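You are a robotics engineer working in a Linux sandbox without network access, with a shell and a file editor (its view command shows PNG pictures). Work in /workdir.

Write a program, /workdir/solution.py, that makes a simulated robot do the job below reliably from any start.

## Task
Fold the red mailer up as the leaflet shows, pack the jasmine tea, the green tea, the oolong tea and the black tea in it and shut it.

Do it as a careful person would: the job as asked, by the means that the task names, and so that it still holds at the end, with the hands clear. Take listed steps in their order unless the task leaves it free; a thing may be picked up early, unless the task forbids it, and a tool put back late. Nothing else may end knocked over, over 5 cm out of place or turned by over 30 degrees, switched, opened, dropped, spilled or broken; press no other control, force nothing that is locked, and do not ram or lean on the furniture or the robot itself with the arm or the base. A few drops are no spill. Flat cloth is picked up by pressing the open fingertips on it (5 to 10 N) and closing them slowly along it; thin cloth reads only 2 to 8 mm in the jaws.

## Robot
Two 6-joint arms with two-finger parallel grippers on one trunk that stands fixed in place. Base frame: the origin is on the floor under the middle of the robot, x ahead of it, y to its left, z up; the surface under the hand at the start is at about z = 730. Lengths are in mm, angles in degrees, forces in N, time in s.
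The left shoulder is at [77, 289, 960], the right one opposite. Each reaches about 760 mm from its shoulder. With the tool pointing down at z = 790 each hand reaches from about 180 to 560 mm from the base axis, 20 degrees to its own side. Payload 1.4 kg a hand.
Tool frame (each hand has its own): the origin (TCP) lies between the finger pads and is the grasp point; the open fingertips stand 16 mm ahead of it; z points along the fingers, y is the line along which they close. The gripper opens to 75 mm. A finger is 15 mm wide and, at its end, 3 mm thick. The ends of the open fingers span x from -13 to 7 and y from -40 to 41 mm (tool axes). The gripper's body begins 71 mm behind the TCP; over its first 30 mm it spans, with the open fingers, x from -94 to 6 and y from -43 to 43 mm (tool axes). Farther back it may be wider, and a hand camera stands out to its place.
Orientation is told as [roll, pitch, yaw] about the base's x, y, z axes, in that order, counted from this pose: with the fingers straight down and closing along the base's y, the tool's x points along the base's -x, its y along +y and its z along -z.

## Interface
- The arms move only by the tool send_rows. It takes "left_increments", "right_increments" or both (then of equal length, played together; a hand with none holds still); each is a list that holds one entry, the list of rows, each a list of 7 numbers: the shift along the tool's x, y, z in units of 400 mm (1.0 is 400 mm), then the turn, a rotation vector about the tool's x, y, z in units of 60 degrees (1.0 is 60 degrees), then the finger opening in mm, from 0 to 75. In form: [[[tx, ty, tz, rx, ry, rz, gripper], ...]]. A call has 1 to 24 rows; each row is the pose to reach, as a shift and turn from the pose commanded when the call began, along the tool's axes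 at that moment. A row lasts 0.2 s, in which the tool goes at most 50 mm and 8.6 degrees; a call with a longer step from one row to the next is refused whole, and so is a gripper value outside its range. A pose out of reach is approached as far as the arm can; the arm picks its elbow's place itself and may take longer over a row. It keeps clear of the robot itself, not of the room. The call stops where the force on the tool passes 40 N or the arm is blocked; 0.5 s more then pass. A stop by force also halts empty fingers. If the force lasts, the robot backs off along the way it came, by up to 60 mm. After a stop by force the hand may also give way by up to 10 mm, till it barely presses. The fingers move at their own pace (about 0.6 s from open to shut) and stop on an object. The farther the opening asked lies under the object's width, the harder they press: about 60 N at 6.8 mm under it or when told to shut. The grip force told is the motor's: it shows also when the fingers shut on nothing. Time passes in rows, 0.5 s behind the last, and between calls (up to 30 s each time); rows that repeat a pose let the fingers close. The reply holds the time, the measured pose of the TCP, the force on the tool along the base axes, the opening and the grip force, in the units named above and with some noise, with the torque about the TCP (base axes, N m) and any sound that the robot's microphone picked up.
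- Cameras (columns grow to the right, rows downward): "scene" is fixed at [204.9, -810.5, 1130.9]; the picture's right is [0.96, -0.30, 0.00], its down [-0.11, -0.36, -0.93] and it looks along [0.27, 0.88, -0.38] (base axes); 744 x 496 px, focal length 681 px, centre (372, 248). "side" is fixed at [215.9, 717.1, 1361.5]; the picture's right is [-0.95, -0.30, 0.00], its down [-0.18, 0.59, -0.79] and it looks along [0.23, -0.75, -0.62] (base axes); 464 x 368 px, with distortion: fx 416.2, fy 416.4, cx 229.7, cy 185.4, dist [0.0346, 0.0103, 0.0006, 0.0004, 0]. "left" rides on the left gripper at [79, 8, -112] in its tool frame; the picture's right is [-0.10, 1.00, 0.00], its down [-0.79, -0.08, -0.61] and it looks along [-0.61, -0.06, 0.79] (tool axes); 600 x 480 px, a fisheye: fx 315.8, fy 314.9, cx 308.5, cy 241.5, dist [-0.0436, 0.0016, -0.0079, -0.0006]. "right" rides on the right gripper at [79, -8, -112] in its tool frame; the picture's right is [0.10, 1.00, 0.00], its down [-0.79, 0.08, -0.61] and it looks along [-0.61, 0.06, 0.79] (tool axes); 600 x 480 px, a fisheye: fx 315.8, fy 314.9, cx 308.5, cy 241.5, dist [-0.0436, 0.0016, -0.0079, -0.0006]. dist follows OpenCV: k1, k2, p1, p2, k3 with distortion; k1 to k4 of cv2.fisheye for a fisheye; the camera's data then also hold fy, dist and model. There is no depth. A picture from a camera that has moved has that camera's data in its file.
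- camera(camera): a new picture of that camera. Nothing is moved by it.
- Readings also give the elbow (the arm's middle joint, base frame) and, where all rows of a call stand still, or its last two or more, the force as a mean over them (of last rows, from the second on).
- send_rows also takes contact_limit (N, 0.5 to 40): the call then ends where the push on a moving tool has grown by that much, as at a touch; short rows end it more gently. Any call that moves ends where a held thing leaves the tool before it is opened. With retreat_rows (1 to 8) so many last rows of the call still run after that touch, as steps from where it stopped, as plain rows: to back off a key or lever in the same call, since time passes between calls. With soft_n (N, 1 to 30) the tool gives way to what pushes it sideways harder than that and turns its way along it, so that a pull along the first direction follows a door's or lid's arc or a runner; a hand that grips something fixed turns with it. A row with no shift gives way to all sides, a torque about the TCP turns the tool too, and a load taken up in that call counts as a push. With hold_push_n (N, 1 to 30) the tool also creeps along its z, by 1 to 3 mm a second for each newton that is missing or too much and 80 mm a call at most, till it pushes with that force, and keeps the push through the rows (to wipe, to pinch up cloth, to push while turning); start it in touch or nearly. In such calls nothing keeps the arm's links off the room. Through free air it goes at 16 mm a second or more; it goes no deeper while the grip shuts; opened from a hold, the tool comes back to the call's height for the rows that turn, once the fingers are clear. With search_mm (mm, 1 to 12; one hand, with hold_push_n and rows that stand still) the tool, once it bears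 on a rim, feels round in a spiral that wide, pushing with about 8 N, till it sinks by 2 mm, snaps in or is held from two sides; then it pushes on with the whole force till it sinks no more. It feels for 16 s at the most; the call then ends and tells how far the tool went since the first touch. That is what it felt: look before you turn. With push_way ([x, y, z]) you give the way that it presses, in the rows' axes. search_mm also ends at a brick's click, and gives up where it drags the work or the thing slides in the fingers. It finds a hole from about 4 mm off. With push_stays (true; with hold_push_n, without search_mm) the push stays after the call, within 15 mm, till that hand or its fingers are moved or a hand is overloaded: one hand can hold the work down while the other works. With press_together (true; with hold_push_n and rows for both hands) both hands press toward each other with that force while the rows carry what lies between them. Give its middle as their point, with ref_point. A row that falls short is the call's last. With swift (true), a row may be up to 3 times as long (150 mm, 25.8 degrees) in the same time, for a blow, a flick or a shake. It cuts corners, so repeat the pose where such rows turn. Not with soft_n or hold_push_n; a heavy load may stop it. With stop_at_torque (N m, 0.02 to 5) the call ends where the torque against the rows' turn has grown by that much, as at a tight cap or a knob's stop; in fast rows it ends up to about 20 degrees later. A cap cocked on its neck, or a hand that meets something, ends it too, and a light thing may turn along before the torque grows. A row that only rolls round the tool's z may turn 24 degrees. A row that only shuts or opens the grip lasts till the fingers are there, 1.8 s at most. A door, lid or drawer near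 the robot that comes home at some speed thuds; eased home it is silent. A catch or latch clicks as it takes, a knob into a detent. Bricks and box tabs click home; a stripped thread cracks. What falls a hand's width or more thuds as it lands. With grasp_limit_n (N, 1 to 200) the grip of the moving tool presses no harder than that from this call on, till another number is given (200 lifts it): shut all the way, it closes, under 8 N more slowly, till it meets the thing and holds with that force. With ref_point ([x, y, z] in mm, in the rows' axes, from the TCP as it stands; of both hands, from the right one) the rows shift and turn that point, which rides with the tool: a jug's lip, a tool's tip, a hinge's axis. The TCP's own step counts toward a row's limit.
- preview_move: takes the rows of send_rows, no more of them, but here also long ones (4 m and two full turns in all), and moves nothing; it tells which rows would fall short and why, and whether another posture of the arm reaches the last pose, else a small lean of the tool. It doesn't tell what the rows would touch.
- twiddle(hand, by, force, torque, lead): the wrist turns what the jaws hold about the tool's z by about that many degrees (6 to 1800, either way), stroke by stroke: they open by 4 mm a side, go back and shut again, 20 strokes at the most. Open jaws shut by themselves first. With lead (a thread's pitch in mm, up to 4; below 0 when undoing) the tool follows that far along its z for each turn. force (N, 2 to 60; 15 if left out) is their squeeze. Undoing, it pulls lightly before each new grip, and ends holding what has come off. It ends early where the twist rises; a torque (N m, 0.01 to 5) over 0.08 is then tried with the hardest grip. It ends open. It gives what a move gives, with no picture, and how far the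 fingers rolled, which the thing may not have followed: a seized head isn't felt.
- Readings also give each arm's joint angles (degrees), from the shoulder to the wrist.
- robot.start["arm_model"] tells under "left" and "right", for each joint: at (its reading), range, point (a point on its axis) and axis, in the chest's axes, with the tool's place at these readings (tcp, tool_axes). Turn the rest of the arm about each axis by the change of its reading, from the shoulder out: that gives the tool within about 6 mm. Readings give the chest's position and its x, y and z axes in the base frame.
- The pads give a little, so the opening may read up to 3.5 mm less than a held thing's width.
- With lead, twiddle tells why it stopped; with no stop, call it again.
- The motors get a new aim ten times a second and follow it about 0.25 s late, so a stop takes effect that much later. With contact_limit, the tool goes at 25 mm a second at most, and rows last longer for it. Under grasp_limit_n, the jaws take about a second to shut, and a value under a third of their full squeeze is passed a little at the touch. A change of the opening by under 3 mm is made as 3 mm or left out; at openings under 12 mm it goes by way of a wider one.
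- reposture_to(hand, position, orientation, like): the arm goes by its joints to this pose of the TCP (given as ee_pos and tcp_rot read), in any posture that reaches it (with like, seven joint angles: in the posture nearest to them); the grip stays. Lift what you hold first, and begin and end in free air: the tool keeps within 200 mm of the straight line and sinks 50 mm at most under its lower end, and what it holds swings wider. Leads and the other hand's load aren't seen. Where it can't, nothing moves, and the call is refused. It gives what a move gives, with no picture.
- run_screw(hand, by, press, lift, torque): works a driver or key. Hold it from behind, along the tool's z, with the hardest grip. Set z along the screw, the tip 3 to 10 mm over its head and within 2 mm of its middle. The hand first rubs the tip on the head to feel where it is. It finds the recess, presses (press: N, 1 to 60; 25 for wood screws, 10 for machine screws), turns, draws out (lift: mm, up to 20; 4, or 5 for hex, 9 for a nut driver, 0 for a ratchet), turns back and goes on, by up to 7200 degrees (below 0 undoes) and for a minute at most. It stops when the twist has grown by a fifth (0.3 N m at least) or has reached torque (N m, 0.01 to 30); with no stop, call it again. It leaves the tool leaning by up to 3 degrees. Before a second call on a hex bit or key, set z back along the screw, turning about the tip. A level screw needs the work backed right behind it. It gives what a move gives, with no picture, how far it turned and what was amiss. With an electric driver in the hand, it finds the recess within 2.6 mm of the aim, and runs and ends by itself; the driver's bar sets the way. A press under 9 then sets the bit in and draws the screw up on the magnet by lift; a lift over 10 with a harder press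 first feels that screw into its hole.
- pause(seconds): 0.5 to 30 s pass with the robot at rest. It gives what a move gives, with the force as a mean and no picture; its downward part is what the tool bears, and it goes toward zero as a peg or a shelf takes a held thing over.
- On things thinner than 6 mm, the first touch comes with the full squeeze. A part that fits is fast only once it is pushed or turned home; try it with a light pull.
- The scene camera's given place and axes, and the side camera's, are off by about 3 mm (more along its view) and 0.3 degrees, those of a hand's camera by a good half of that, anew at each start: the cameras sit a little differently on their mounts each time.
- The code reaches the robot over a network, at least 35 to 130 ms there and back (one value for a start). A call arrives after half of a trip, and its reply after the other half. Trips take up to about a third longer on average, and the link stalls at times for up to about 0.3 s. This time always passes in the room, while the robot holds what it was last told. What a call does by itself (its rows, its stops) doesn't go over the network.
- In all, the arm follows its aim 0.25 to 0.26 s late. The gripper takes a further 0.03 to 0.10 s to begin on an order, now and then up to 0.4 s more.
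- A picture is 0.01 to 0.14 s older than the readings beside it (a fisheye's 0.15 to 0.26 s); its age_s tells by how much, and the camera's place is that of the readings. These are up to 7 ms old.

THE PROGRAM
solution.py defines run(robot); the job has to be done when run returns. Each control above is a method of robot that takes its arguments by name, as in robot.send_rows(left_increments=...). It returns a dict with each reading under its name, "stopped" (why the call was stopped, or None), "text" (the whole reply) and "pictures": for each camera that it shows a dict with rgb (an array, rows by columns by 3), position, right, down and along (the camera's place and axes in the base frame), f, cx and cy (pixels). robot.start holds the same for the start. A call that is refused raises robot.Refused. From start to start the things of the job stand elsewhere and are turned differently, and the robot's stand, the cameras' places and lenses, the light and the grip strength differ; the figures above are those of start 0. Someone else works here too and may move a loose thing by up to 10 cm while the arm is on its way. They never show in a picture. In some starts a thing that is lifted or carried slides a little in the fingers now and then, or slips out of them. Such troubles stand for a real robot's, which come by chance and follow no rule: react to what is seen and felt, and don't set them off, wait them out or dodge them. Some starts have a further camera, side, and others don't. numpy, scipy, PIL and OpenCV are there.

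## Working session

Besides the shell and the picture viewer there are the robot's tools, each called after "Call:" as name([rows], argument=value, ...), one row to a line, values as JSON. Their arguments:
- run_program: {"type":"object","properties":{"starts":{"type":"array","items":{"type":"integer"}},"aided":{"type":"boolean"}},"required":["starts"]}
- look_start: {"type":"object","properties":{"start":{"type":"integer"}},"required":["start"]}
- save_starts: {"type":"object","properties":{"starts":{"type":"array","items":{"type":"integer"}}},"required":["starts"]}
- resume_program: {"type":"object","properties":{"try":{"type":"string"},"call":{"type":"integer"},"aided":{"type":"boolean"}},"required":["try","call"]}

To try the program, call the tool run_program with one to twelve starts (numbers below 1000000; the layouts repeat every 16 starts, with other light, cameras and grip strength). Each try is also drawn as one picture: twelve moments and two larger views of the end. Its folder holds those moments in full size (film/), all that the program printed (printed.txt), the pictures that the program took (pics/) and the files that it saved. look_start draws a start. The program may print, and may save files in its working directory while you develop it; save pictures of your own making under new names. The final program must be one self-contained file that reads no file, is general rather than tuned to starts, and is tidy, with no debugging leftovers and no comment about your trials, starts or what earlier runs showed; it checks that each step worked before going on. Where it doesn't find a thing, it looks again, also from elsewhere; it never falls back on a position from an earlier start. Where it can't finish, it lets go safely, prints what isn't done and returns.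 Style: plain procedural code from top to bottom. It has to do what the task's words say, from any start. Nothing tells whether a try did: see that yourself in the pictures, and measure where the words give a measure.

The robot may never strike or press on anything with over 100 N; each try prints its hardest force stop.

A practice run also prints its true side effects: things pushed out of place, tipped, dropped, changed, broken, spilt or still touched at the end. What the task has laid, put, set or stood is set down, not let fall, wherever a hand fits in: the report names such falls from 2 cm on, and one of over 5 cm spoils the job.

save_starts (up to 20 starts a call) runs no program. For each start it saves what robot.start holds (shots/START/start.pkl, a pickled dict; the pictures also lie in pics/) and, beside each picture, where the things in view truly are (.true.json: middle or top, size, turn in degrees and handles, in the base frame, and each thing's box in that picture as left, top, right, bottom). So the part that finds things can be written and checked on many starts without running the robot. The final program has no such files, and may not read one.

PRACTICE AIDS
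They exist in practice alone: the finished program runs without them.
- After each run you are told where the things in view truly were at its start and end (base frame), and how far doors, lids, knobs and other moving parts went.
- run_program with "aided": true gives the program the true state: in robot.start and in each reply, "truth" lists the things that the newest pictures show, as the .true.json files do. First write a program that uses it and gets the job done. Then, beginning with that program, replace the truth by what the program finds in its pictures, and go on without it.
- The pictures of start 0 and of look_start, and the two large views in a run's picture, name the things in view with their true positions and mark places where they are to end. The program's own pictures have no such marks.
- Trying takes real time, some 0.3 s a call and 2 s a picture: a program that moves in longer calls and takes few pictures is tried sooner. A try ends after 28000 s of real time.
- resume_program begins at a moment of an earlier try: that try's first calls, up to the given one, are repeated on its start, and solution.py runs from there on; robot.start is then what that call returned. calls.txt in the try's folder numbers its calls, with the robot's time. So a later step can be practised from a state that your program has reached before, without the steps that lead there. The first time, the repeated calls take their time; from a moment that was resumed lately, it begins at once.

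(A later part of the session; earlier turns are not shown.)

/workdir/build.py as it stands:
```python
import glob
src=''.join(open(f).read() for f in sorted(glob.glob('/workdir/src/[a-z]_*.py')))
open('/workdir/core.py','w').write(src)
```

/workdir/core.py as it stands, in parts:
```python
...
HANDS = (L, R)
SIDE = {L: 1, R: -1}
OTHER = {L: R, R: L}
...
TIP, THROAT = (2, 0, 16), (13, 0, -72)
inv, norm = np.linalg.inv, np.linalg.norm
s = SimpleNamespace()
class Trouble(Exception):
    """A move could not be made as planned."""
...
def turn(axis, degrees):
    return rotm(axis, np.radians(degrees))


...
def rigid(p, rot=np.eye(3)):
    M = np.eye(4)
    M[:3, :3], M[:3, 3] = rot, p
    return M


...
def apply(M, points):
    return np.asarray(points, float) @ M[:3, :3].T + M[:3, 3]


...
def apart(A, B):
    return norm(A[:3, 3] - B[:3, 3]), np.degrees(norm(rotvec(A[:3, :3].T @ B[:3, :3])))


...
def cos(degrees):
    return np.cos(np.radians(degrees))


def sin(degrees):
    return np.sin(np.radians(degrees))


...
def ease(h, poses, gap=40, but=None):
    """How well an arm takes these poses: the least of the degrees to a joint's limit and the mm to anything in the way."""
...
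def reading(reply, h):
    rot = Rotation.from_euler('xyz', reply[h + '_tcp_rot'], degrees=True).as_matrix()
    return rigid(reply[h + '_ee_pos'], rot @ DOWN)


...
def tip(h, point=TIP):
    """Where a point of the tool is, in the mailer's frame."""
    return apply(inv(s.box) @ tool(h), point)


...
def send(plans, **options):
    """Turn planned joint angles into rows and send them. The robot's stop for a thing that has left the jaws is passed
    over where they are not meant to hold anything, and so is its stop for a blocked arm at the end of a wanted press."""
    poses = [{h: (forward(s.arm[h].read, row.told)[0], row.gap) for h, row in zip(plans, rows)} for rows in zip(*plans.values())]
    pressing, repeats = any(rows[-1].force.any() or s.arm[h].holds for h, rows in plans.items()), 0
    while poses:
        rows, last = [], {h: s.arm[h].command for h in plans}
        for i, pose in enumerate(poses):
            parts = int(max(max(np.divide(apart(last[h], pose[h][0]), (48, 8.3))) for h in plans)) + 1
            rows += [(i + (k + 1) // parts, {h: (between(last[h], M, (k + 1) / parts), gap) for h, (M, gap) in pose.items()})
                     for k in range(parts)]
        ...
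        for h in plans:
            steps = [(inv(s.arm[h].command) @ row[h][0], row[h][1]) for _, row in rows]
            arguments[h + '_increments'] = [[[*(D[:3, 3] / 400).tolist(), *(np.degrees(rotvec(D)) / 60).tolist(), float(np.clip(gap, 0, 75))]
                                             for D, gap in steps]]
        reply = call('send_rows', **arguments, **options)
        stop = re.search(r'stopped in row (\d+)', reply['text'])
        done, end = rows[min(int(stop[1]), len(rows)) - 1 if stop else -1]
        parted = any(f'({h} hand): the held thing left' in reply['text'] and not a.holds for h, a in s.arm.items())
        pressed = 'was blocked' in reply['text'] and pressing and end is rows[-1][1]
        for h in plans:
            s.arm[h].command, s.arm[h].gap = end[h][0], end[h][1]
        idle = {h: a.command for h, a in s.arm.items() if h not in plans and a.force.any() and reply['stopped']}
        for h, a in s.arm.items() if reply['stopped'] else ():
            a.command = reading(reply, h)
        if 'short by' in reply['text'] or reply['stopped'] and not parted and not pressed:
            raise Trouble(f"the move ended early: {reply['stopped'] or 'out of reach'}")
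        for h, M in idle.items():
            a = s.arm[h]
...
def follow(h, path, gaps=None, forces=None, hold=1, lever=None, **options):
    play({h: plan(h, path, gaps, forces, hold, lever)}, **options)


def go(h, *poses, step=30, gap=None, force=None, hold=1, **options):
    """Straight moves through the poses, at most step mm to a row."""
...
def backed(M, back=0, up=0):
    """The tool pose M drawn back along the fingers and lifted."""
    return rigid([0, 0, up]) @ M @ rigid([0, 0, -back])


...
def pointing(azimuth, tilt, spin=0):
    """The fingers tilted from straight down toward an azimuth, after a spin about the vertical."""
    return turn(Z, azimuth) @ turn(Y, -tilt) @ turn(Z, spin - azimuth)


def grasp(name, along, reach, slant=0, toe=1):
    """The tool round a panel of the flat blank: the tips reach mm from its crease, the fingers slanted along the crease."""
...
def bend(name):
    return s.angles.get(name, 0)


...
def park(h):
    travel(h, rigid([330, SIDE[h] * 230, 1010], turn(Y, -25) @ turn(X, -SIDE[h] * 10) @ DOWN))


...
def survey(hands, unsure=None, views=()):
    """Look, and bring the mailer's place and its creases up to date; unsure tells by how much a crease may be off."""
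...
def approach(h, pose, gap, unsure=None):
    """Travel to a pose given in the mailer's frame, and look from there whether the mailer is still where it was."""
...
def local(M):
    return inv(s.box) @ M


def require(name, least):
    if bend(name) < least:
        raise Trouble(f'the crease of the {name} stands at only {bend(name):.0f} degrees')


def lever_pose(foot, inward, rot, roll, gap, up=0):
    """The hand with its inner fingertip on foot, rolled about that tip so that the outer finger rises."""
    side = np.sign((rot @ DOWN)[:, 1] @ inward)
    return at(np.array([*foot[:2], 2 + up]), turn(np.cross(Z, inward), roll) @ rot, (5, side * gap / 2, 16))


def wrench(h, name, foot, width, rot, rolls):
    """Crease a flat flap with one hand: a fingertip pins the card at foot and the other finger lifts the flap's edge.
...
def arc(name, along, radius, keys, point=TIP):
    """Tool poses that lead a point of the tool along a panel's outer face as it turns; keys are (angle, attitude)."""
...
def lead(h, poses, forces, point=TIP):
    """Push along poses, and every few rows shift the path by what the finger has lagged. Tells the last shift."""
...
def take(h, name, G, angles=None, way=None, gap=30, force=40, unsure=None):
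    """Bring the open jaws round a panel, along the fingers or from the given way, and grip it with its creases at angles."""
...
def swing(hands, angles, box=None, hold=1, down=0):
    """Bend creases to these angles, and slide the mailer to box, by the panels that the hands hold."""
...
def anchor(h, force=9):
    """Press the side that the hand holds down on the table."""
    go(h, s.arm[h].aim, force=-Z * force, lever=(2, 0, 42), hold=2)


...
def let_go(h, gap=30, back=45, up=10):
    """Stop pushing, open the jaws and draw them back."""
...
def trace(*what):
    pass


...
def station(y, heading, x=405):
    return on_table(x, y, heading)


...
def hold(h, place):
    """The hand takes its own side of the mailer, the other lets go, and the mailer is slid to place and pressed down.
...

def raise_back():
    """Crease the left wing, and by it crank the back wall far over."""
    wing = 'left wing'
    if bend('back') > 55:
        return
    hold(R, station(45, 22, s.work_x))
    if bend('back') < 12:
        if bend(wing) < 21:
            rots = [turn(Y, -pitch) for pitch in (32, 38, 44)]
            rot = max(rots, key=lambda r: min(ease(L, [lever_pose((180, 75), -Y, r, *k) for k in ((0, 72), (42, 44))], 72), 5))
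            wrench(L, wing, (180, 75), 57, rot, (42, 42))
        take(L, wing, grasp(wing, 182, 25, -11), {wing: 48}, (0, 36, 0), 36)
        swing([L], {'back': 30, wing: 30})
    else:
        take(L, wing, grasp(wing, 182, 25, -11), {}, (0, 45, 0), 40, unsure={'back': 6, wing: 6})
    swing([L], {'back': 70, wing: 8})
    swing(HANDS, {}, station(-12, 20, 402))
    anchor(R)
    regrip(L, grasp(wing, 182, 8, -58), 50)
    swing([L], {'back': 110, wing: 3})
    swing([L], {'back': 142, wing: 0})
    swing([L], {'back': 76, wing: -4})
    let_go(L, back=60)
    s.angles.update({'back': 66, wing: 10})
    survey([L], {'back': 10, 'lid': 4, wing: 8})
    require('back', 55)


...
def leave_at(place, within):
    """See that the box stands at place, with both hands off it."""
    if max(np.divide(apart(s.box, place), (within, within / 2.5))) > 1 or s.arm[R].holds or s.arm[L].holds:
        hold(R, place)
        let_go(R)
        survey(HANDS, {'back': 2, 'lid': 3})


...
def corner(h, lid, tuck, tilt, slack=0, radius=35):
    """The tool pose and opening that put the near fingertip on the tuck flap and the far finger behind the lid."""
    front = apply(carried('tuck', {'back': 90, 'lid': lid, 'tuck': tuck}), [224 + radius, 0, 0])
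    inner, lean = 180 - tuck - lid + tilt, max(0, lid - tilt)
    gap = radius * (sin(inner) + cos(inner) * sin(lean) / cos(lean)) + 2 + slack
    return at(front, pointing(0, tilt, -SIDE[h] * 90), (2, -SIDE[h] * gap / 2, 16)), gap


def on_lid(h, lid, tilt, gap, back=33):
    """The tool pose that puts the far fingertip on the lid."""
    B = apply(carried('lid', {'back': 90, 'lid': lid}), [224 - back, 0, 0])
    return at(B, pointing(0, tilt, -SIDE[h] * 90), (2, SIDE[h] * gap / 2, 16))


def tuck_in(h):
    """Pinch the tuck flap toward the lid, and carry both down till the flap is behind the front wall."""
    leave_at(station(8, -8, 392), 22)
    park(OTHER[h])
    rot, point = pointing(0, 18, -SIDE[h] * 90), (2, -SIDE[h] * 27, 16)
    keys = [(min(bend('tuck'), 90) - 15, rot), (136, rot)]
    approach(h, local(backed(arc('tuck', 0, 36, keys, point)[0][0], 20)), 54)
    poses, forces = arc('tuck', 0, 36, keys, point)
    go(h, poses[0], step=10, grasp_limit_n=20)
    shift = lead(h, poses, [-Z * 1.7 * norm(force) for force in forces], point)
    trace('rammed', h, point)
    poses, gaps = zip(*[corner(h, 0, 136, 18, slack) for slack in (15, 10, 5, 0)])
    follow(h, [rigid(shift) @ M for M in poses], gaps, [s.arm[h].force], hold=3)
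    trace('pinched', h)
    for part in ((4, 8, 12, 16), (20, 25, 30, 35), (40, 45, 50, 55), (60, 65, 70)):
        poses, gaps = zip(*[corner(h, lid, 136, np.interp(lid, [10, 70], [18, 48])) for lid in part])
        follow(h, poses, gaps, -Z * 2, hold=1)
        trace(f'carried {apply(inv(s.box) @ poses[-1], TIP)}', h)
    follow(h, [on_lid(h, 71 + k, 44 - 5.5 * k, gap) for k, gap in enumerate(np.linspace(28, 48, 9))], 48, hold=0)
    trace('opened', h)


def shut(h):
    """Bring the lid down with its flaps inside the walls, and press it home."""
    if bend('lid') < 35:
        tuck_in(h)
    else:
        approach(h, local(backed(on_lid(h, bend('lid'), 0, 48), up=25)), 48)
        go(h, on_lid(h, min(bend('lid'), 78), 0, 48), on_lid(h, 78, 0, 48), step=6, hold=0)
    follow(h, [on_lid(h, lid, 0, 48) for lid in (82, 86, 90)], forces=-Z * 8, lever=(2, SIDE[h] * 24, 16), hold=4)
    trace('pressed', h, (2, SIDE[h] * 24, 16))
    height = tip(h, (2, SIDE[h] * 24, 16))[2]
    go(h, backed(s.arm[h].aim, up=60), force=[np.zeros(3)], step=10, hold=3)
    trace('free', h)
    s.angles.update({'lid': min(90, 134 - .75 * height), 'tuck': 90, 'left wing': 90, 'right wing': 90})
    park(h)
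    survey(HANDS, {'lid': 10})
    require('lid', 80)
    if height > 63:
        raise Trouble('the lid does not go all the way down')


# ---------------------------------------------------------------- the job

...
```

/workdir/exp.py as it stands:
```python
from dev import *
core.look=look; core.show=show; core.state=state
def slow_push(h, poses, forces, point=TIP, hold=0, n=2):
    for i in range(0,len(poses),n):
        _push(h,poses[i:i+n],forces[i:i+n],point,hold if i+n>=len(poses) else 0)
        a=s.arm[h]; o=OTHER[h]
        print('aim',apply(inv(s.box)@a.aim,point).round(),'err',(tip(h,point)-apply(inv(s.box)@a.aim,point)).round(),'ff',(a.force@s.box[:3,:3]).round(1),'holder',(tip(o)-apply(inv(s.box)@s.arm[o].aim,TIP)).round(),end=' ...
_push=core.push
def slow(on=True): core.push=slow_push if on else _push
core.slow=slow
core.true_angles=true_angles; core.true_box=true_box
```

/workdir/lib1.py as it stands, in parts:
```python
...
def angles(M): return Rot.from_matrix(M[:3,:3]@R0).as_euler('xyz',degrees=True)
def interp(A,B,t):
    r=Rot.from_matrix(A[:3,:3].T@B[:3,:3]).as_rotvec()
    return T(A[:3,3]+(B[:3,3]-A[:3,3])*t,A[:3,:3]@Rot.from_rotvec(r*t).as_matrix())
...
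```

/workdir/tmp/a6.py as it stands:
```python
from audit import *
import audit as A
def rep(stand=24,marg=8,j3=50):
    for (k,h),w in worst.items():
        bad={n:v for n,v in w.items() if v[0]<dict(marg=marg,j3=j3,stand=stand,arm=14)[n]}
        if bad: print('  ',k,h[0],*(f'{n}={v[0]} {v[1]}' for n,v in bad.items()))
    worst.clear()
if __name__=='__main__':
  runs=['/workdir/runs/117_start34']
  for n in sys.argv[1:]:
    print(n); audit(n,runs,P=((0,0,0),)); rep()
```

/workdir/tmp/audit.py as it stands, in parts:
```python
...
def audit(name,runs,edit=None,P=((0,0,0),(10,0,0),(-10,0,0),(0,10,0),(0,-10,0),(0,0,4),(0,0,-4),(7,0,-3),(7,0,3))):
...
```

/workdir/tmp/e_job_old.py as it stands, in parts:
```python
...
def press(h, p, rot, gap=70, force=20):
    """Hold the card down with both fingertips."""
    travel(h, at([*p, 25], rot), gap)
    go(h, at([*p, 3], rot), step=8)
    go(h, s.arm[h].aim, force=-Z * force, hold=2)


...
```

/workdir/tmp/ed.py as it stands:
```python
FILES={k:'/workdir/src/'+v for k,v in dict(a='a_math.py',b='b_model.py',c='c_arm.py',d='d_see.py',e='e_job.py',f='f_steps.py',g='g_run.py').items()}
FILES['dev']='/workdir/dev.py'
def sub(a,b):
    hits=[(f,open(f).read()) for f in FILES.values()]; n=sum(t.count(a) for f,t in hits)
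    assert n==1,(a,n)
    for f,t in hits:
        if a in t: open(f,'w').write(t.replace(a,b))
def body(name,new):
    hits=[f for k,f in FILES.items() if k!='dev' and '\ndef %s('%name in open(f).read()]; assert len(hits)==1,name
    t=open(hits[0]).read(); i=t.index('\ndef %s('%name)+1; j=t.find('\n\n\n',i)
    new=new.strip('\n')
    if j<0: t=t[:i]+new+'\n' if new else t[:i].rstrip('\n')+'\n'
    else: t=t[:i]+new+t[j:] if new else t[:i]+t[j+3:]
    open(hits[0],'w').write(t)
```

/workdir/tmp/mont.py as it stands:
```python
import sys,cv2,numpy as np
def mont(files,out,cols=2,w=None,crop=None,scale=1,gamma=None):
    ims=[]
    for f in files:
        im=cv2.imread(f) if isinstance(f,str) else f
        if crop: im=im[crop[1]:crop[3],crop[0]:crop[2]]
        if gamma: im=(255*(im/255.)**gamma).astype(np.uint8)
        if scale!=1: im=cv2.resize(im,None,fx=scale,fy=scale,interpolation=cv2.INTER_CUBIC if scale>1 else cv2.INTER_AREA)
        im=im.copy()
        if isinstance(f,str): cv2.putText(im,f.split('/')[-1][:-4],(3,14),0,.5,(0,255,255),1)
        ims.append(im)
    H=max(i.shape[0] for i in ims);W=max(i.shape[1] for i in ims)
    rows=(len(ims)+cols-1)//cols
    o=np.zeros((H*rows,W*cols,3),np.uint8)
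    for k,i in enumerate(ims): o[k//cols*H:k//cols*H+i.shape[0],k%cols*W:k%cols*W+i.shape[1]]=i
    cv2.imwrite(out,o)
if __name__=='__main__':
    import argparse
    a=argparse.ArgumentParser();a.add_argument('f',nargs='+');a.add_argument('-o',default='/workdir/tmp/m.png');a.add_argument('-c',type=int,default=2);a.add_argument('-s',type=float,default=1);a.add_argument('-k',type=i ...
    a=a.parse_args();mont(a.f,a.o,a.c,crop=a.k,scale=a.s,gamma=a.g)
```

```bash
cd /workdir/tmp; cat > e1.py <<'E'
from ed import *
body('raise_back','''
def raise_back():
    """Crease the left wing, and by it crank the back wall far over."""
    wing, G = 'left wing', grasp('left wing', 182, 25, -11)
    if bend('back') > 55:
        return
    hold(R, station(45, 22, s.work_x))
    if bend('back') < 12:
        if bend(wing) < 21:
            rots = [turn(Y, -pitch) for pitch in (32, 38, 44)]
            rot = max(rots, key=lambda r: min(ease(L, [lever_pose((180, 75), -Y, r, *k) for k in ((0, 72), (42, 44))], 72), 5))
            wrench(L, wing, (180, 75), 57, rot, (42, 42))
        take(L, wing, G, {wing: 48}, (0, 36, 0) if bend(wing) < 40 else None, 36, 50)
        swing([L], {'back': 30, wing: 30})
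    else:
        take(L, wing, G, {wing: max(bend(wing), 15)}, None, 46, 50, {'back': 6, wing: 6})
    swing([L], {'back': 70, wing: 5})
    swing(HANDS, {}, station(-25, 16, 438))
    anchor(R)
    swing([L], {'back': 110, wing: -7})
    swing([L], {'back': 142, wing: -15})
    swing([L], {'back': 76, wing: -4})
    let_go(L, back=60)
    s.angles.update({'back': 66, wing: 0})
    survey([L], {'back': 10, 'lid': 4, wing: 8})
    require('back', 55)
''')
body('regrip','')
sub("""        pressed = 'was blocked' in reply['text'] and pressing and end is rows[-1][1]
""","""        arrived = all(apart(reading(reply, h), end[h][0])[0] < 25 for h in plans)
        pressed = 'was blocked' in reply['text'] and (pressing or arrived) and end is rows[-1][1]
""")
sub("""and so is its stop for a blocked arm at the end of a wanted press.""","""and so is its stop for a blocked arm at the end of its way or of a wanted press.""")
body('tuck_in','''
def tuck_in(h):
    """Pinch the tuck flap toward the lid, and carry both down till the flap is behind the front wall."""
    def tilt(lid):
        return np.interp(lid, [10, 70], [18, 48])

    leave_at(station(8, -8, 396), 22)
    park(OTHER[h])
    rot, point = pointing(0, tilt(bend('lid')), -SIDE[h] * 90), (2, -SIDE[h] * 27, 16)
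    keys = [(min(bend('tuck'), 90) - 15, rot), (136, rot)]
    approach(h, local(backed(arc('tuck', 0, 36, keys, point)[0][0], 20)), 54)
    poses, forces = arc('tuck', 0, 36, keys, point)
    go(h, poses[0], step=10, grasp_limit_n=20)
    way = np.array([sin(bend('lid')), 0, -cos(bend('lid'))])
    shift = lead(h, poses, [s.box[:3, :3] @ way * 1.7 * norm(force) for force in forces], point)
    trace('rammed', h, point)
    start = max(bend('lid'), 0)
    poses, gaps = zip(*[corner(h, start, 136, tilt(start), slack) for slack in (15, 10, 5, 0)])
    follow(h, [rigid(shift) @ M for M in poses], gaps, [s.arm[h].force], hold=3)
    trace('pinched', h)
    for part in np.array_split(np.linspace(start, 70, int((70 - start) / 4.6) + 2)[1:], 3 if start < 25 else 1):
        if part[-1] == 70 and start < 25:
            s.angles.update({'lid': part[0] - 5, 'tuck': 136})
            survey((), {'lid': 3})
        poses, gaps = zip(*[corner(h, lid, 136, tilt(lid)) for lid in part])
        follow(h, poses, gaps, -Z * 2, hold=1)
        trace(f'carried {apply(inv(s.box) @ poses[-1], TIP)}', h)
    follow(h, [on_lid(h, 71 + k, 44 - 5.5 * k, gap) for k, gap in enumerate(np.linspace(28, 66, 9))], 66, hold=0)
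    trace('opened', h)
''')
body('shut','''
def shut(h):
    """Bring the lid down with its flaps inside the walls, and press it home."""
    point = (2, SIDE[h] * 33, 16)
    if bend('lid') < 62:
        tuck_in(h)
    else:
        approach(h, local(backed(on_lid(h, bend('lid'), 0, 66), up=25)), 66)
        go(h, on_lid(h, min(bend('lid'), 78), 0, 66), on_lid(h, 78, 0, 66), step=6, hold=0)
    follow(h, [on_lid(h, lid, 0, 66) for lid in (82, 86, 90)], forces=-Z * 8, lever=point, hold=4)
    trace('pressed', h, point)
    height = tip(h, point)[2]
    go(h, backed(s.arm[h].aim, up=60), force=[np.zeros(3)], step=10, hold=3)
    trace('free', h)
    s.angles.update({'lid': min(90, 134 - .75 * height), 'tuck': 90, 'left wing': 90, 'right wing': 90})
    park(h)
    survey(HANDS, {'lid': 10})
    require('lid', 80)
    if height > 63:
        raise Trouble('the lid does not go all the way down')
''')
E
python e1.py; cd ..; python build.py; cd tmp; sed -i "s#runs=\['/workdir/runs/117_start34'\]#runs=['/workdir/runs/121_start41']#" a6.py; python a6.py raise_back shut
```

```text
raise_back
shut
   shut:1930 tuck_in:1905 l j3=42 41(0,0,0)
```

```bash
cd /workdir/tmp; python - <<'E'
from ed import *
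sub("leave_at(station(8, -8, 396), 22)","leave_at(station(8, -8, 392), 22)")
E
cd ..; python build.py; sed -n 1900,1906p core.py; cd tmp; python - <<'E'
from a6 import *
audit('shut',['/workdir/runs/121_start41'],P=((0,0,0),(-20,0,0),(10,0,0))); rep()
E
cat > ../solution.py <<'E'
import sys; sys.path.insert(0,'/workdir')
from exp import *
def run(robot): s.keep=0; part(robot,'raise_back','raise_back')
E
for k in 42 44 45 50 43; do grep '## raise_back' ../runs/121_start$k/log.txt; done
```

```text
    leave_at(station(8, -8, 392), 22)
    park(OTHER[h])
    rot, point = pointing(0, tilt(bend('lid')), -SIDE[h] * 90), (2, -SIDE[h] * 27, 16)
    keys = [(min(bend('tuck'), 90) - 15, rot), (136, rot)]
    approach(h, local(backed(arc('tuck', 0, 36, keys, point)[0][0], 20)), 54)
    poses, forces = arc('tuck', 0, 36, keys, point)
   shut:1930 tuck_in:1905 l j3=42 41(-20,0,0)
## raise_back call 140 t 207.0 real 308
## raise_back call 152 t 234.3 real 335
## raise_back call 177 t 274.6 real 368
## raise_back call 156 t 247.0 real 347
## raise_back call 164 t 259.5 real 368
```

Call:
resume_program(try="121_start44", call=152, aided=true)

```text
start 44: the program ran to its end; ended at 303 s after 48 calls; force stops 0; side effects: present right inner is still touched; picture: runs/122_start44/film.png
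truly, at the start (base frame, mm): red mailer middle [406.0, -111.0, 731.0], turned -77.0 degrees; jasmine tea middle [410.0, 177.0, 740.0], turned 101.0 degrees; red mailer inside top [409.0, -110.0, 732.0], turned -77.0 degrees; green tea middle [447.0, -388.0, 740.0], turned 134.0 degrees; oolong tea middle [583.0, 250.0, 740.0], turned -154.0 degrees; black tea middle [623.0, -278.0, 740.0], turned -139.0 degrees; red mailer left inner wall middle [364.0, 69.0, 731.0], turned to 0.0 degrees (shut 90.0, open 0.0); red mailer left wall top middle [371.0, 39.0, 731.0], turned to 0.0 degrees (shut 90.0, open 0.0); red mailer left outer wall middle [378.0, 7.0, 731.0], turned to -0.0 degrees (shut 90.0, open 0.0); red mailer left front ear middle [298.0, -19.0, 731.0], turned to -0.0 degrees (shut 90.0, open 0.0); red mailer left back ear middle [462.0, 19.0, 731.0], turned to 0.0 degrees (shut 90.0, open 0.0); red mailer front wall middle [323.0, -130.0, 731.0], turned to 0.0 degrees (shut 90.0, open 0.0); red mailer right front ear middle [349.0, -241.0, 731.0], turned to -0.0 degrees (shut 90.0, open 0.0); red mailer left lid wing middle [549.0, 28.0, 731.0], turned to 0.0 degrees (shut 90.0, open 0.0); red mailer back wall middle [489.0, -92.0, 731.0], turned to -0.0 degrees (shut 90.0, open 0.0); red mailer right outer wall middle [433.0, -230.0, 731.0], turned to -0.0 degrees (shut 90.0, open 0.0)
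truly, at the end (base frame, mm): red mailer middle [451.0, -24.0, 732.0], turned -74.0 degrees; jasmine tea middle [386.0, 333.0, 740.0], turned 96.0 degrees; red mailer inside top [455.0, -23.0, 733.0], turned -74.0 degrees; green tea middle [447.0, -388.0, 740.0], turned 134.0 degrees; oolong tea middle [595.0, 317.0, 740.0], turned -88.0 degrees; black tea middle [623.0, -278.0, 740.0], turned -139.0 degrees; red mailer right inner wall middle [500.0, -189.0, 756.0], turned to 58.6 degrees (shut 90.0, open 0.0); red mailer right wall top middle [494.0, -172.0, 731.0], turned to -0.4 degrees (shut 90.0, open 0.0); red mailer right outer wall middle [485.0, -141.0, 732.0], turned to -1.0 degrees (shut 90.0, open 0.0); red mailer left lid wing middle [523.0, 106.0, 835.0], turned to -0.0 degrees (shut 90.0, open 0.0); red mailer right back ear middle [549.0, -114.0, 757.0], turned to -0.8 degrees (shut 90.0, open 0.0); red mailer right front ear middle [403.0, -158.0, 733.0], turned to 0.2 degrees (shut 90.0, open 0.0); red mailer left back ear middle [485.0, 104.0, 756.0], turned to -1.4 degrees (shut 90.0, open 0.0); red mailer right lid wing middle [582.0, -94.0, 836.0], turned to 0.2 degrees (shut 90.0, open 0.0); red mailer left inner wall middle [402.0, 141.0, 756.0], turned to 56.3 degrees (shut 90.0, open 0.0); red mailer left wall top middle [407.0, 123.0, 732.0], turned to -0.1 degrees (shut 90.0, open 0.0)
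truly, parts that move: red mailer left inner wall turns from 90 (shut) to 0 (open) degrees: 0 at the start, 0 to 125.8 on the way, 56.3 at the end; red mailer left wall top turns from 90 (shut) to 0 (open) degrees: 0 at the start, -0.6 to 12.9 on the way, -0.1 at the end; red mailer left outer wall turns from 90 (shut) to 0 (open) degrees: -0 at the start, -0.1 to 1.6 on the way, 1.2 at the end; red mailer left front ear turns from 90 (shut) to 0 (open) degrees: -0 at the start, -0 to 1.1 on the way, 1.1 at the end; red mailer left back ear turns from 90 (shut) to 0 (open) degrees: 0 at the start, -1.9 to 0.1 on the way, -1.4 at the end; red mailer front wall turns from 90 (shut) to 0 (open) degrees: 0 at the start, 0 to 1.1 on the way, 1 at the end; red mailer right front ear turns from 90 (shut) to 0 (open) degrees: -0 at the start, -0 to 0.2 on the way, 0.2 at the end; red mailer left lid wing turns from 90 (shut) to 0 (open) degrees: 0 at the start, -15 to 64.7 on the way, -0 at the end
from /workdir/runs/121_start44/c152.pkl
The mailer is folded, packed and shut.
```

Call:
resume_program(try="121_start42", call=140, aided=true)

```text
start 42: the program ran to its end; ended at 276 s after 48 calls; force stops 0; side effects: present right inner is still touched; picture: runs/123_start42/film.png
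truly, at the start (base frame, mm): red mailer middle [429.0, -10.0, 731.0], turned -104.0 degrees; jasmine tea middle [498.0, 382.0, 740.0], turned -92.0 degrees; red mailer inside top [433.0, -11.0, 732.0], turned -104.0 degrees; green tea middle [570.0, -277.0, 740.0], turned -25.0 degrees; oolong tea middle [486.0, 298.0, 740.0], turned -105.0 degrees; black tea middle [475.0, -250.0, 740.0], turned 130.0 degrees; red mailer right front ear middle [320.0, -100.0, 731.0], turned to -0.0 degrees (shut 90.0, open 0.0); red mailer front wall middle [347.0, 11.0, 731.0], turned to 0.0 degrees (shut 90.0, open 0.0); red mailer right outer wall middle [399.0, -128.0, 731.0], turned to -0.0 degrees (shut 90.0, open 0.0); red mailer right wall top middle [391.0, -159.0, 731.0], turned to 0.0 degrees (shut 90.0, open 0.0); red mailer right inner wall middle [384.0, -190.0, 731.0], turned to 0.0 degrees (shut 90.0, open 0.0); red mailer right back ear middle [483.0, -141.0, 731.0], turned to 0.0 degrees (shut 90.0, open 0.0); red mailer back wall middle [512.0, -31.0, 731.0], turned to -0.0 degrees (shut 90.0, open 0.0); red mailer left front ear middle [376.0, 121.0, 731.0], turned to -0.0 degrees (shut 90.0, open 0.0); red mailer left outer wall middle [459.0, 108.0, 731.0], turned to -0.0 degrees (shut 90.0, open 0.0); red mailer right lid wing middle [569.0, -153.0, 731.0], turned to 0.0 degrees (shut 90.0, open 0.0)
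truly, at the end (base frame, mm): red mailer middle [433.0, -27.0, 731.0], turned -74.0 degrees; jasmine tea middle [498.0, 382.0, 740.0], turned -92.0 degrees; red mailer inside top [437.0, -26.0, 733.0], turned -74.0 degrees; green tea middle [570.0, -277.0, 740.0], turned -25.0 degrees; oolong tea middle [576.0, 296.0, 740.0], turned -90.0 degrees; black tea middle [475.0, -250.0, 740.0], turned 130.0 degrees; red mailer right inner wall middle [482.0, -192.0, 755.0], turned to 58.1 degrees (shut 90.0, open 0.0); red mailer right wall top middle [477.0, -175.0, 731.0], turned to -0.3 degrees (shut 90.0, open 0.0); red mailer right outer wall middle [467.0, -144.0, 731.0], turned to -0.5 degrees (shut 90.0, open 0.0); red mailer left lid wing middle [505.0, 102.0, 835.0], turned to 0.8 degrees (shut 90.0, open 0.0); red mailer right back ear middle [531.0, -117.0, 757.0], turned to -0.3 degrees (shut 90.0, open 0.0); red mailer right front ear middle [385.0, -161.0, 733.0], turned to 0.4 degrees (shut 90.0, open 0.0); red mailer left back ear middle [467.0, 101.0, 756.0], turned to -1.0 degrees (shut 90.0, open 0.0); red mailer left inner wall middle [385.0, 138.0, 756.0], turned to 56.8 degrees (shut 90.0, open 0.0); red mailer right lid wing middle [564.0, -97.0, 835.0], turned to 0.6 degrees (shut 90.0, open 0.0); red mailer left wall top middle [390.0, 120.0, 732.0], turned to -0.1 degrees (shut 90.0, open 0.0)
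truly, parts that move: red mailer right front ear turns from 90 (shut) to 0 (open) degrees: -0 at the start, -0 to 0.4 on the way, 0.4 at the end; red mailer front wall turns from 90 (shut) to 0 (open) degrees: 0 at the start, 0 to 1.2 on the way, 1.2 at the end; red mailer right outer wall turns from 90 (shut) to 0 (open) degrees: -0 at the start, -2.1 to 3.3 on the way, -0.5 at the end; red mailer right wall top turns from 90 (shut) to 0 (open) degrees: 0 at the start, -0.8 to 12.7 on the way, -0.3 at the end; red mailer right inner wall turns from 90 (shut) to 0 (open) degrees: 0 at the start, 0 to 121.4 on the way, 58.1 at the end; red mailer right back ear turns from 90 (shut) to 0 (open) degrees: 0 at the start, -0.3 to 0.4 on the way, -0.3 at the end; red mailer back wall turns from 90 (shut) to 0 (open) degrees: -0 at the start, -0.6 to 14.9 on the way, 14.9 at the end; red mailer left front ear turns from 90 (shut) to 0 (open) degrees: -0 at the start, -0 to 0.1 on the way, 0.1 at the end
from /workdir/runs/121_start42/c140.pkl
The mailer is folded, packed and shut.
```

```bash
cd /workdir/runs; cut -c1-200 122_start44/log.txt 123_start42/log.txt
```

```text
## raise_back call 152 t 234.8 real 237
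swung r [  -0.9 -169.8   22.8] g 1.5 48.3 F [-4.7, -1.3, 4.3]  T 389 43 22  li=56 ri=58
  sv 158 off [-14.   6.] 0.3 moved 4 0 q 0.97 0s 
top l [181.7  78.7  -3.2] g 46.0 9.0 F [-5.1, 6.2, 20.6]  T 387 41 22  lw=46 ri=59
top l [187.1  77.   -3. ] g 44.1 11.5 F [2.5, 1.1, 19.8]  T 387 41 23  lw=65 ri=59
  sv 178 off [-14.   6.] -0.5 moved 0 0 q 0.97 0s lw 30/31
  sv 182 off [-15.   6.] -0.6 moved 1 0 q 0.98 0s 
took l [181.3  98.7  17.2] g 1.5 51.2 F [0.8, 1.9, 3.4]  T 387 41 23  lw=48 ri=59
swung l [158.8 106.   68.8] g 1.5 51.0 F [5.6, 1.0, -3.5]  T 383 41 24 2 lw=29 back=16 ri=59 lid=13
swung l [100.5 106.7 116.4] g 1.5 51.2 F [4.5, 1.6, -5.1]  T 383 41 24  lw=6 ri=59 lid=12
swung l [ 99.3 108.2 116.9] g 1.5 50.7 F [-4.6, 1.4, 2.4]  T 449 -25 17 1 lw=6 ri=59 lid=9
swung l [ 20.2 107.  123.4] g 1.5 51.0 F [3.4, 0.3, -0.7]  T 449 -25 17  li=56 lw=-7 ro=-2 ri=59 lid=10
swung l [-37.5 106.2  87.5] g 1.5 50.7 F [-0.4, 3.3, 6.6]  T 451 -24 16 1 li=56 lo=1 lfe=1 lbe=-2 lw=-15 ro=-5 ri=61
swung l [ 86.7 108.2 120.5] g 1.5 51.2 F [-4.6, -2.4, 2.1]  T 451 -24 16  lbe=-1 lw=-4 ro=-1 ri=59 lid=2
  sv 198 off [-14.   4.] 0.3 moved 2 0 q 0.89 1s back 63/16? lid 2/1? lw 3/-0
END T 451 -24 16  li=56 lbe=-1 ri=59
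real 360 clock 302.4 calls 200
## raise_back call 140 t 207.3 real 208
swung r [  -3.9 -168.6   21.3] g 1.7 35.2 F [-4.6, -0.5, 3.8]  T 372 44 21  front=1 ri=58 li=57
  sv 146 off [4. 1.] 0.1 moved 4 1 q 0.98 0s 
top l [180.5  82.1  -2.3] g 45.6 12.8 F [1.2, 1.2, 17.6]  T 372 44 21  ri=58 lw=47
top l [182.6  80.9  -2.6] g 43.9 10.9 F [-4.5, 3.8, 21.4]  T 371 44 21  ri=58 lw=65
  sv 166 off [ 5. -0.] 0.4 moved 1 0 q 0.98 0s lw 29/30
  sv 170 off [ 5. -0.] 0.3 moved 0 0 q 0.98 0s 
took l [179.6  99.5  17. ] g 1.7 56.7 F [-2.8, 1.1, 1.6]  T 371 44 21  ri=58 lw=48
swung l [156.3 107.4  67.5] g 1.7 57.0 F [5.2, 0.9, -2.2]  T 367 43 23 2 ri=58 back=15 lw=29 lid=14
swung l [ 99.3 109.  114.6] g 1.7 57.3 F [4.4, 0.7, -3.9]  T 367 43 23  ro=-2 ri=59 li=57 lw=6 lid=12
swung l [ 99.8 108.8 116.6] g 1.7 56.8 F [-4.2, 1.3, 1.6]  T 433 -27 17 1 ro=-2 ri=59 li=57 lw=6 lid=8
swung l [ 20.3 106.5 119.7] g 1.7 57.4 F [5.0, -1.3, -3.8]  T 433 -28 16  ri=58 li=57 lw=-6 lid=7
swung l [-36.2 105.3  86.4] g 1.7 57.0 F [1.0, 1.1, 4.7]  T 433 -28 17 1 ro=-2 ri=59 li=57 lw=-15
swung l [ 87.7 108.5 118.5] g 1.7 56.7 F [-6.0, -1.1, 2.3]  T 433 -27 16  ro=-1 ri=59 li=57 lw=-4 lid=2
  sv 186 off [4. 5.] 1.0 moved 5 1 q 0.89 1s back 63/15? lid 2/1? lw 0/1
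END T 433 -27 16  ri=58 li=57
real 325 clock 274.8 calls 188
```

```bash
cd /workdir/tmp; python - <<'E'
from ed import *
sub("swing([L], {'back': 142, wing: -15})","swing([L], {'back': 147, wing: -16})")
E
cd ..; python build.py; cd tmp; python a6.py raise_back; cat > ../solution.py <<'E'
import sys; sys.path.insert(0,'/workdir')
from exp import *
def run(robot): s.keep=0; part(robot,'shutleft')
E
```

```text
raise_back
```

Call:
resume_program(try="121_start40", call=775, aided=true)

```text
start 40: the program ran to its end; ended at 1217 s after 27 calls; force stops 0; side effects: none; picture: runs/124_start40/film.png
truly, at the start (base frame, mm): red mailer middle [325.0, 32.0, 731.0], turned -118.0 degrees; jasmine tea middle [497.0, 277.0, 740.0], turned 107.0 degrees; red mailer inside top [328.0, 30.0, 732.0], turned -118.0 degrees; green tea middle [315.0, -230.0, 740.0], turned 30.0 degrees; oolong tea middle [270.0, 315.0, 740.0], turned -53.0 degrees; black tea middle [414.0, -290.0, 740.0], turned -119.0 degrees; red mailer right back ear middle [345.0, -108.0, 731.0], turned to 0.0 degrees (shut 90.0, open 0.0); red mailer right outer wall middle [267.0, -75.0, 731.0], turned to -0.0 degrees (shut 90.0, open 0.0); red mailer right wall top middle [252.0, -103.0, 731.0], turned to 0.0 degrees (shut 90.0, open 0.0); red mailer right inner wall middle [237.0, -131.0, 731.0], turned to 0.0 degrees (shut 90.0, open 0.0); red mailer back wall middle [400.0, -8.0, 731.0], turned to -0.0 degrees (shut 90.0, open 0.0); red mailer right lid wing middle [426.0, -140.0, 731.0], turned to 0.0 degrees (shut 90.0, open 0.0); red mailer right front ear middle [197.0, -28.0, 731.0], turned to -0.0 degrees (shut 90.0, open 0.0); red mailer lid middle [474.0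, -48.0, 731.0], turned to -0.0 degrees (shut 90.0, open 0.0); red mailer front wall middle [250.0, 73.0, 731.0], turned to 0.0 degrees (shut 90.0, open 0.0); red mailer left front ear middle [305.0, 172.0, 731.0], turned to -0.0 degrees (shut 90.0, open 0.0)
truly, at the end (base frame, mm): red mailer left wall top middle [385.0, 99.0, 790.0], turned to 88.3 degrees (shut 90.0, open 0.0); red mailer right wall top middle [358.0, -78.0, 790.0], turned to 85.8 degrees (shut 90.0, open 0.0); red mailer left lid wing middle [383.0, 90.0, 767.0], turned to 94.8 degrees (shut 90.0, open 0.0); red mailer left outer wall middle [385.0, 101.0, 761.0], turned to 89.5 degrees (shut 90.0, open 0.0); red mailer left inner wall middle [384.0, 95.0, 761.0], turned to 91.0 degrees (shut 90.0, open 0.0); red mailer right outer wall middle [357.0, -81.0, 761.0], turned to 89.5 degrees (shut 90.0, open 0.0); red mailer right lid wing middle [358.0, -71.0, 767.0], turned to 89.0 degrees (shut 90.0, open 0.0); red mailer right inner wall middle [358.0, -75.0, 761.0], turned to 93.5 degrees (shut 90.0, open 0.0); red mailer lid middle [371.0, 10.0, 788.0], turned to 90.3 degrees (shut 90.0, open 0.0); red mailer tuck flap middle [318.0, 18.0, 761.0], turned to 89.3 degrees (shut 90.0, open 0.0); red mailer front wall middle [315.0, 19.0, 760.0], turned to 89.1 degrees (shut 90.0, open 0.0); red mailer back wall middle [426.0, 2.0, 761.0], turned to 91.2 degrees (shut 90.0, open 0.0)
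truly, parts that move: red mailer right back ear turns from 90 (shut) to 0 (open) degrees: 0 at the start, -9.2 to 171.5 on the way, 89.5 at the end; red mailer right outer wall turns from 90 (shut) to 0 (open) degrees: -0 at the start, -3.5 to 90.4 on the way, 89.5 at the end; red mailer right wall top turns from 90 (shut) to 0 (open) degrees: 0 at the start, -2 to 90.2 on the way, 85.8 at the end; red mailer right inner wall turns from 90 (shut) to 0 (open) degrees: 0 at the start, 0 to 131.6 on the way, 93.5 at the end; red mailer back wall turns from 90 (shut) to 0 (open) degrees: -0 at the start, -0.1 to 91.3 on the way, 91.2 at the end; red mailer right lid wing turns from 90 (shut) to 0 (open) degrees: 0 at the start, -0.6 to 165.9 on the way, 89 at the end; red mailer right front ear turns from 90 (shut) to 0 (open) degrees: -0 at the start, -73.8 to 168.9 on the way, 89.5 at the end; red mailer lid turns from 90 (shut) to 0 (open) degrees: -0 at the start, -6.5 to 91.1 on the way, 90.3 at the end
from /workdir/runs/121_start40/c775.pkl
The mailer is folded, packed and shut.
```

```bash
cd /workdir/runs; cut -c1-220 124_start40/log.txt; echo; grep -A42 '## pack jasmine' 121_start47/log.txt | cut -c1-250
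```

```text
## shut left call 775 t 1172.1 real 1485
  off 777 left [ 35.2  34.9 -59.4  29.4   8.9 -44.3] [-6.4, 0.7, -1.1] []
  sv 781 off [12.  1.] -0.7 moved 9 1 q 0.94 1s rw 102/89
rammed l [ 28.5  -1.5 139.7] g 54.2 0.2 F [3.7, -5.5, 1.6]  T 392 9 -7  rbe=90 rt=86 back=90 rw=89 li=91 lt=88 lbe=90 lw=95 tuck=141
pinched l [ 46.5   0.6 144.2] g 31.6 1.4 F [9.0, -7.1, 2.4]  T 392 9 -7  rbe=90 rt=86 back=89 rw=89 li=91 lt=88 lbe=90 lw=95 tuck=145
carried [  7.8   0.  130.5] l [  3.3   8.6 120.7] g 26.0 0.9 F [4.1, -2.9, -1.4]  T 381 14 -8  rt=86 back=91 rw=89 lid=20 front=90 li=91 lt=88 lo=90 lw=95 tuck=152
carried [-13.2  -0.  105.7] l [-13.7   7.1 107.1] g 26.0 1.8 F [2.8, -4.3, 2.0]  T 379 13 -8  rt=86 back=91 rw=89 lid=36 front=90 li=91 lt=88 lo=90 lw=95 tuck=152
  sv 791 off [ 9. -2.] -0.4 moved 15 1 q 0.95 0s lid 37/36 tuck 136/152 rw 102/89
carried [-22.8   0.   75.7] l [-26.1   4.9  72.2] g 26.8 1.5 F [-1.1, -0.1, 4.8]  T 372 12 -9  rt=86 back=91 rw=89 lid=71 front=90 lfe=90 li=91 lt=88 lw=95 tuck=147
opened l [-37.   -0.3  76.1] g 65.7 1.2 F [-3.6, 4.0, 2.6]  T 375 9 -9  rt=86 back=91 rw=89 lid=72 front=90 lfe=90 li=91 lt=88 lw=95 tuck=103
pressed l [-10.6   1.   60.8] g 65.7 1.2 F [3.4, -0.1, 12.2]  T 372 10 -9  rt=86 back=91 rw=89 lid=91 front=89 lfe=90 li=91 lt=88 lw=95 tuck=93
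free l [-51.8   4.9 119. ] g 65.6 0.0 F [-0.1, 0.8, -3.1]  T 371 10 -9  rt=86 rw=89 lid=90 front=89 lfe=90 li=91 lt=88 lo=90 lw=95 tuck=89
  sv 800 off [ 2. -0.] 0.4 moved 15 0 q 0.93 1s lid 85/90
END T 371 10 -9  ro=90 rt=86 ri=94 back=91 rw=89 lid=90 front=89 li=91 lt=88 lo=90 lw=95 tuck=89
real 1544 clock 1214.7 calls 802

## pack jasmine tea call 534 t 795.7 real 1284
  sv 538 off [-8.  1.] 0.2 moved 1 1 q 0.88 1s 
took r [ -0.7 -89.7  34. ] g 7.4 40.0 F [2.8, 3.0, -0.3]  T 408 -27 16  ri=92 rt=89 ro=90 rbe=90 front=90 rfe=90 back=91 li=91
swung r [ -2.2 -91.1  32.2] g 7.4 40.8 F [-3.0, -4.2, 3.3]  T 412 -3 1  ri=92 rt=89 ro=90 rbe=90 front=90 rfe=90 lt=88 back=91 li=91
  sv 552 off [-7.  2.] 0.0 moved 1 1 q 0.88 1s lid 1/0
plan jasmine tea 7 ('left', 36) T 412 -3 1  ri=92 rt=88 ro=90 front=90 rfe=90 lt=88 back=91
plan jasmine tea 7 ('left', 36) T 412 -3 1  ri=92 rt=88 ro=90 front=90 rfe=90 lt=88 back=91
close jasmine tea [361.  336.1] 96 0.72 2 T 412 -3 1  rt=88 lfe=90 ro=90 rfe=90 lo=90 lt=88 lbe=90 li=91 lw=12
  ! 557 stopped in row 2 (left hand): the force on the tool passed its limit at 40 N (the readings are from after the stop); the commanded pose is now the measured one
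TROUBLE the move ended early: stopped in row 2 (left hand): the force on the tool passed its limit at 40 N (the readings are from after the stop); the commanded pose is now the measured one [('pack', 1864), ('move_tea', 1373), ('grip', 989), ('go', 5
  sv 575 off [-6.  0.] -0.3 moved 2 0 q 0.93 1s lid 1/0 tuck 1/0 lw 13/12 rw 1/0
inside jasmine tea [70.  87.2 22. ] 0.01 T 399 -18 -2 9 rt=88 front=90 lo=90 lt=88 back=90 lid=-1 lbe=90 li=91 lw=12
jasmine tea [ 680. -202.] 135 0.26 T 398 -18 -2  ri=92 rt=88 ro=90 lo=90 lt=88 lbe=90 li=91 lw=12
green tea [ 419. -399.] 90 0.80 T 398 -18 -2  ri=92 rt=88 ro=90 lo=90 lt=88 lbe=90 li=91 lw=12
oolong tea [467. 367.] 99 0.47 T 398 -18 -2  ri=92 rt=88 ro=90 lo=90 lt=88 lbe=90 li=91 lw=12
black tea [ 617. -374.] 24 0.47 T 398 -18 -2  ri=92 rt=88 ro=90 lo=90 lt=88 lbe=90 li=91 lw=12
jasmine tea [361. 337.] 96 0.38 T 398 -18 -2  ri=92 rt=88 ro=90 front=90 lo=90 lt=88 lbe=90 li=91 lw=12
oolong tea [469. 367.] 99 0.60 T 398 -18 -2  ri=92 rt=88 ro=90 front=90 lo=90 lt=88 lbe=90 li=91 lw=12
black tea [ 617. -374.] 24 0.47 T 398 -18 -2  ri=92 rt=88 ro=90 front=90 lo=90 lt=88 lbe=90 li=91 lw=12
jasmine tea [361. 337.] 96 0.45 T 398 -18 -2  ri=92 rt=88 ro=90 rbe=90 lt=88 lid=-1 lbe=90 lw=12
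black tea [ 616. -373.] 24 0.41 T 398 -18 -2  ri=92 rt=88 ro=90 rbe=90 lt=88 lid=-1 lbe=90 lw=12
plan jasmine tea -3 ('left', 36) T 398 -18 -2  ri=92 rt=88 ro=90 rbe=90 rfe=90 lt=88 lid=-1 lw=12
plan jasmine tea 14 ('left', 15) T 398 -18 -2  ri=92 rt=88 ro=90 rbe=90 rfe=90 lt=88 lid=-1 lw=12
close jasmine tea [361. 336.] 96 0.65 1 T 398 -18 -2  rt=88 lfe=90 ro=90 lo=90 lt=88 lbe=90 li=91 lw=12
tea l [-40.5 339.7   4.7] g 45.1 13.5 F [4.4, 0.3, -0.5]  T 398 -18 -2  rt=88 lfe=90 ro=90 lo=90 lt=88 lbe=90 li=91 lw=12
above l [-29.8 202.2  51.6] g 44.9 9.9 F [-5.5, 1.6, 0.8]  T 398 -18 -2  lfe=90 front=90 lo=90 lt=88 back=90 lid=-1 lbe=90 li=91 lw=12
down l [-28.4 203.   13.5] g 44.9 10.8 F [-3.0, 0.0, 13.7]  T 398 -18 -2  lfe=90 front=90 lo=90 lt=88 back=90 lid=-1 lbe=90 li=91 lw=12
close jasmine tea [376. 200.] 90 0.78 4 T 398 -18 -2  lfe=90 front=90 lo=90 lt=88 back=90 lid=-1 lbe=90 li=91 lw=12
plan jasmine tea 11 ('right', 36) T 398 -18 -2  lfe=90 front=90 lo=90 lt=88 back=90 lid=-1 lbe=90 li=91 lw=12
close jasmine tea [356. 200.] 90 0.62 20 T 398 -18 -2  lfe=90 front=90 lo=90 lt=88 back=90 lid=-1 lbe=90 li=91 lw=12
plan jasmine tea -8 ('right', 36) T 398 -18 -2  lfe=90 front=90 lo=90 lt=88 back=90 lid=-1 lbe=90 li=91 lw=12
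TROUBLE the jasmine tea is out of reach [('pack', 1864), ('move_tea', 1363)] T 398 -18 -2  lfe=90 front=90 lo=90 lt=88 back=90 lid=-1 lbe=90 li=91 lw=12
TROUBLE the hands would meet [('stand_clear', 1978), ('park', 984), ('travel', 575), ('follow', 505), ('play', 494)] T 398 -18 -2  lfe=90 front=90 lo=90 lt=88 back=90 lid=-1 lbe=90 li=91 lw=12
END T 398 -18 -2  ri=92 rt=88 ro=90 lo=90 lt=88 lid=-1 li=91 lw=12
real 1431 clock 948.2 calls 629
```

```bash
cd /workdir/runs/121_start47; ls pics | tail -32 | tr '\n' ' '; sed -n 550,582p calls.txt | cut -c1-200
```

```text
610_scene.json 610_scene.png 611_side.json 611_side.png 613_left.json 613_left.png 615_scene.json 615_scene.png 616_side.json 616_side.png 619_left.json 619_left.png 620_right.json 620_right.png 623_left.json 623_left.png 624_right.json 624_right.png 627_left.json 627_left.png 628_right.json 628_right.png 632_left.json 632_left.png 644_left.json 644_left.png 648_right.json 648_right.png 665_left.json 665_left.png 666_right.json 666_right.png 550 814.3 s camera
551 814.4 s camera
552 814.5 s camera
553 818.3 s send_rows
554 821.7 s send_rows
555 821.8 s camera
556 824.7 s send_rows
557 825.6 s send_rows
558 826.5 s reposture_to
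559 827.3 s reposture_to
560 828.1 s send_rows
561 829.9 s send_rows
562 833.0 s send_rows
563 834.4 s send_rows
564 836.8 s send_rows
565 836.9 s camera
566 839.8 s send_rows
567 839.9 s camera
568 842.1 s send_rows
569 844.6 s send_rows
570 844.7 s camera
571 847.6 s send_rows
572 847.7 s camera
573 849.9 s send_rows
574 850.0 s camera
575 850.1 s camera
576 854.9 s send_rows
577 855.0 s camera
578 858.7 s send_rows
579 858.8 s camera
580 858.9 s camera
581 861.2 s send_rows
582 863.6 s send_rows
```

```bash
cd /workdir/runs/121_start47; ls pics | grep png | awk -F_ '$1>578 && $1<616' | tr '\n' ' '; cd pics; python /workdir/tmp/mont.py $(ls | grep png | awk -F_ '$1>586 && $1<616' | grep -v side | tail -9) -o /workdir/tmp/m.png -c 3
```

```text
585_scene.png 586_side.png 587_left.png 588_right.png 591_left.png 601_left.png 603_left.png 606_right.png 608_right.png 610_scene.png 611_side.png 613_left.png 615_scene.png 
```

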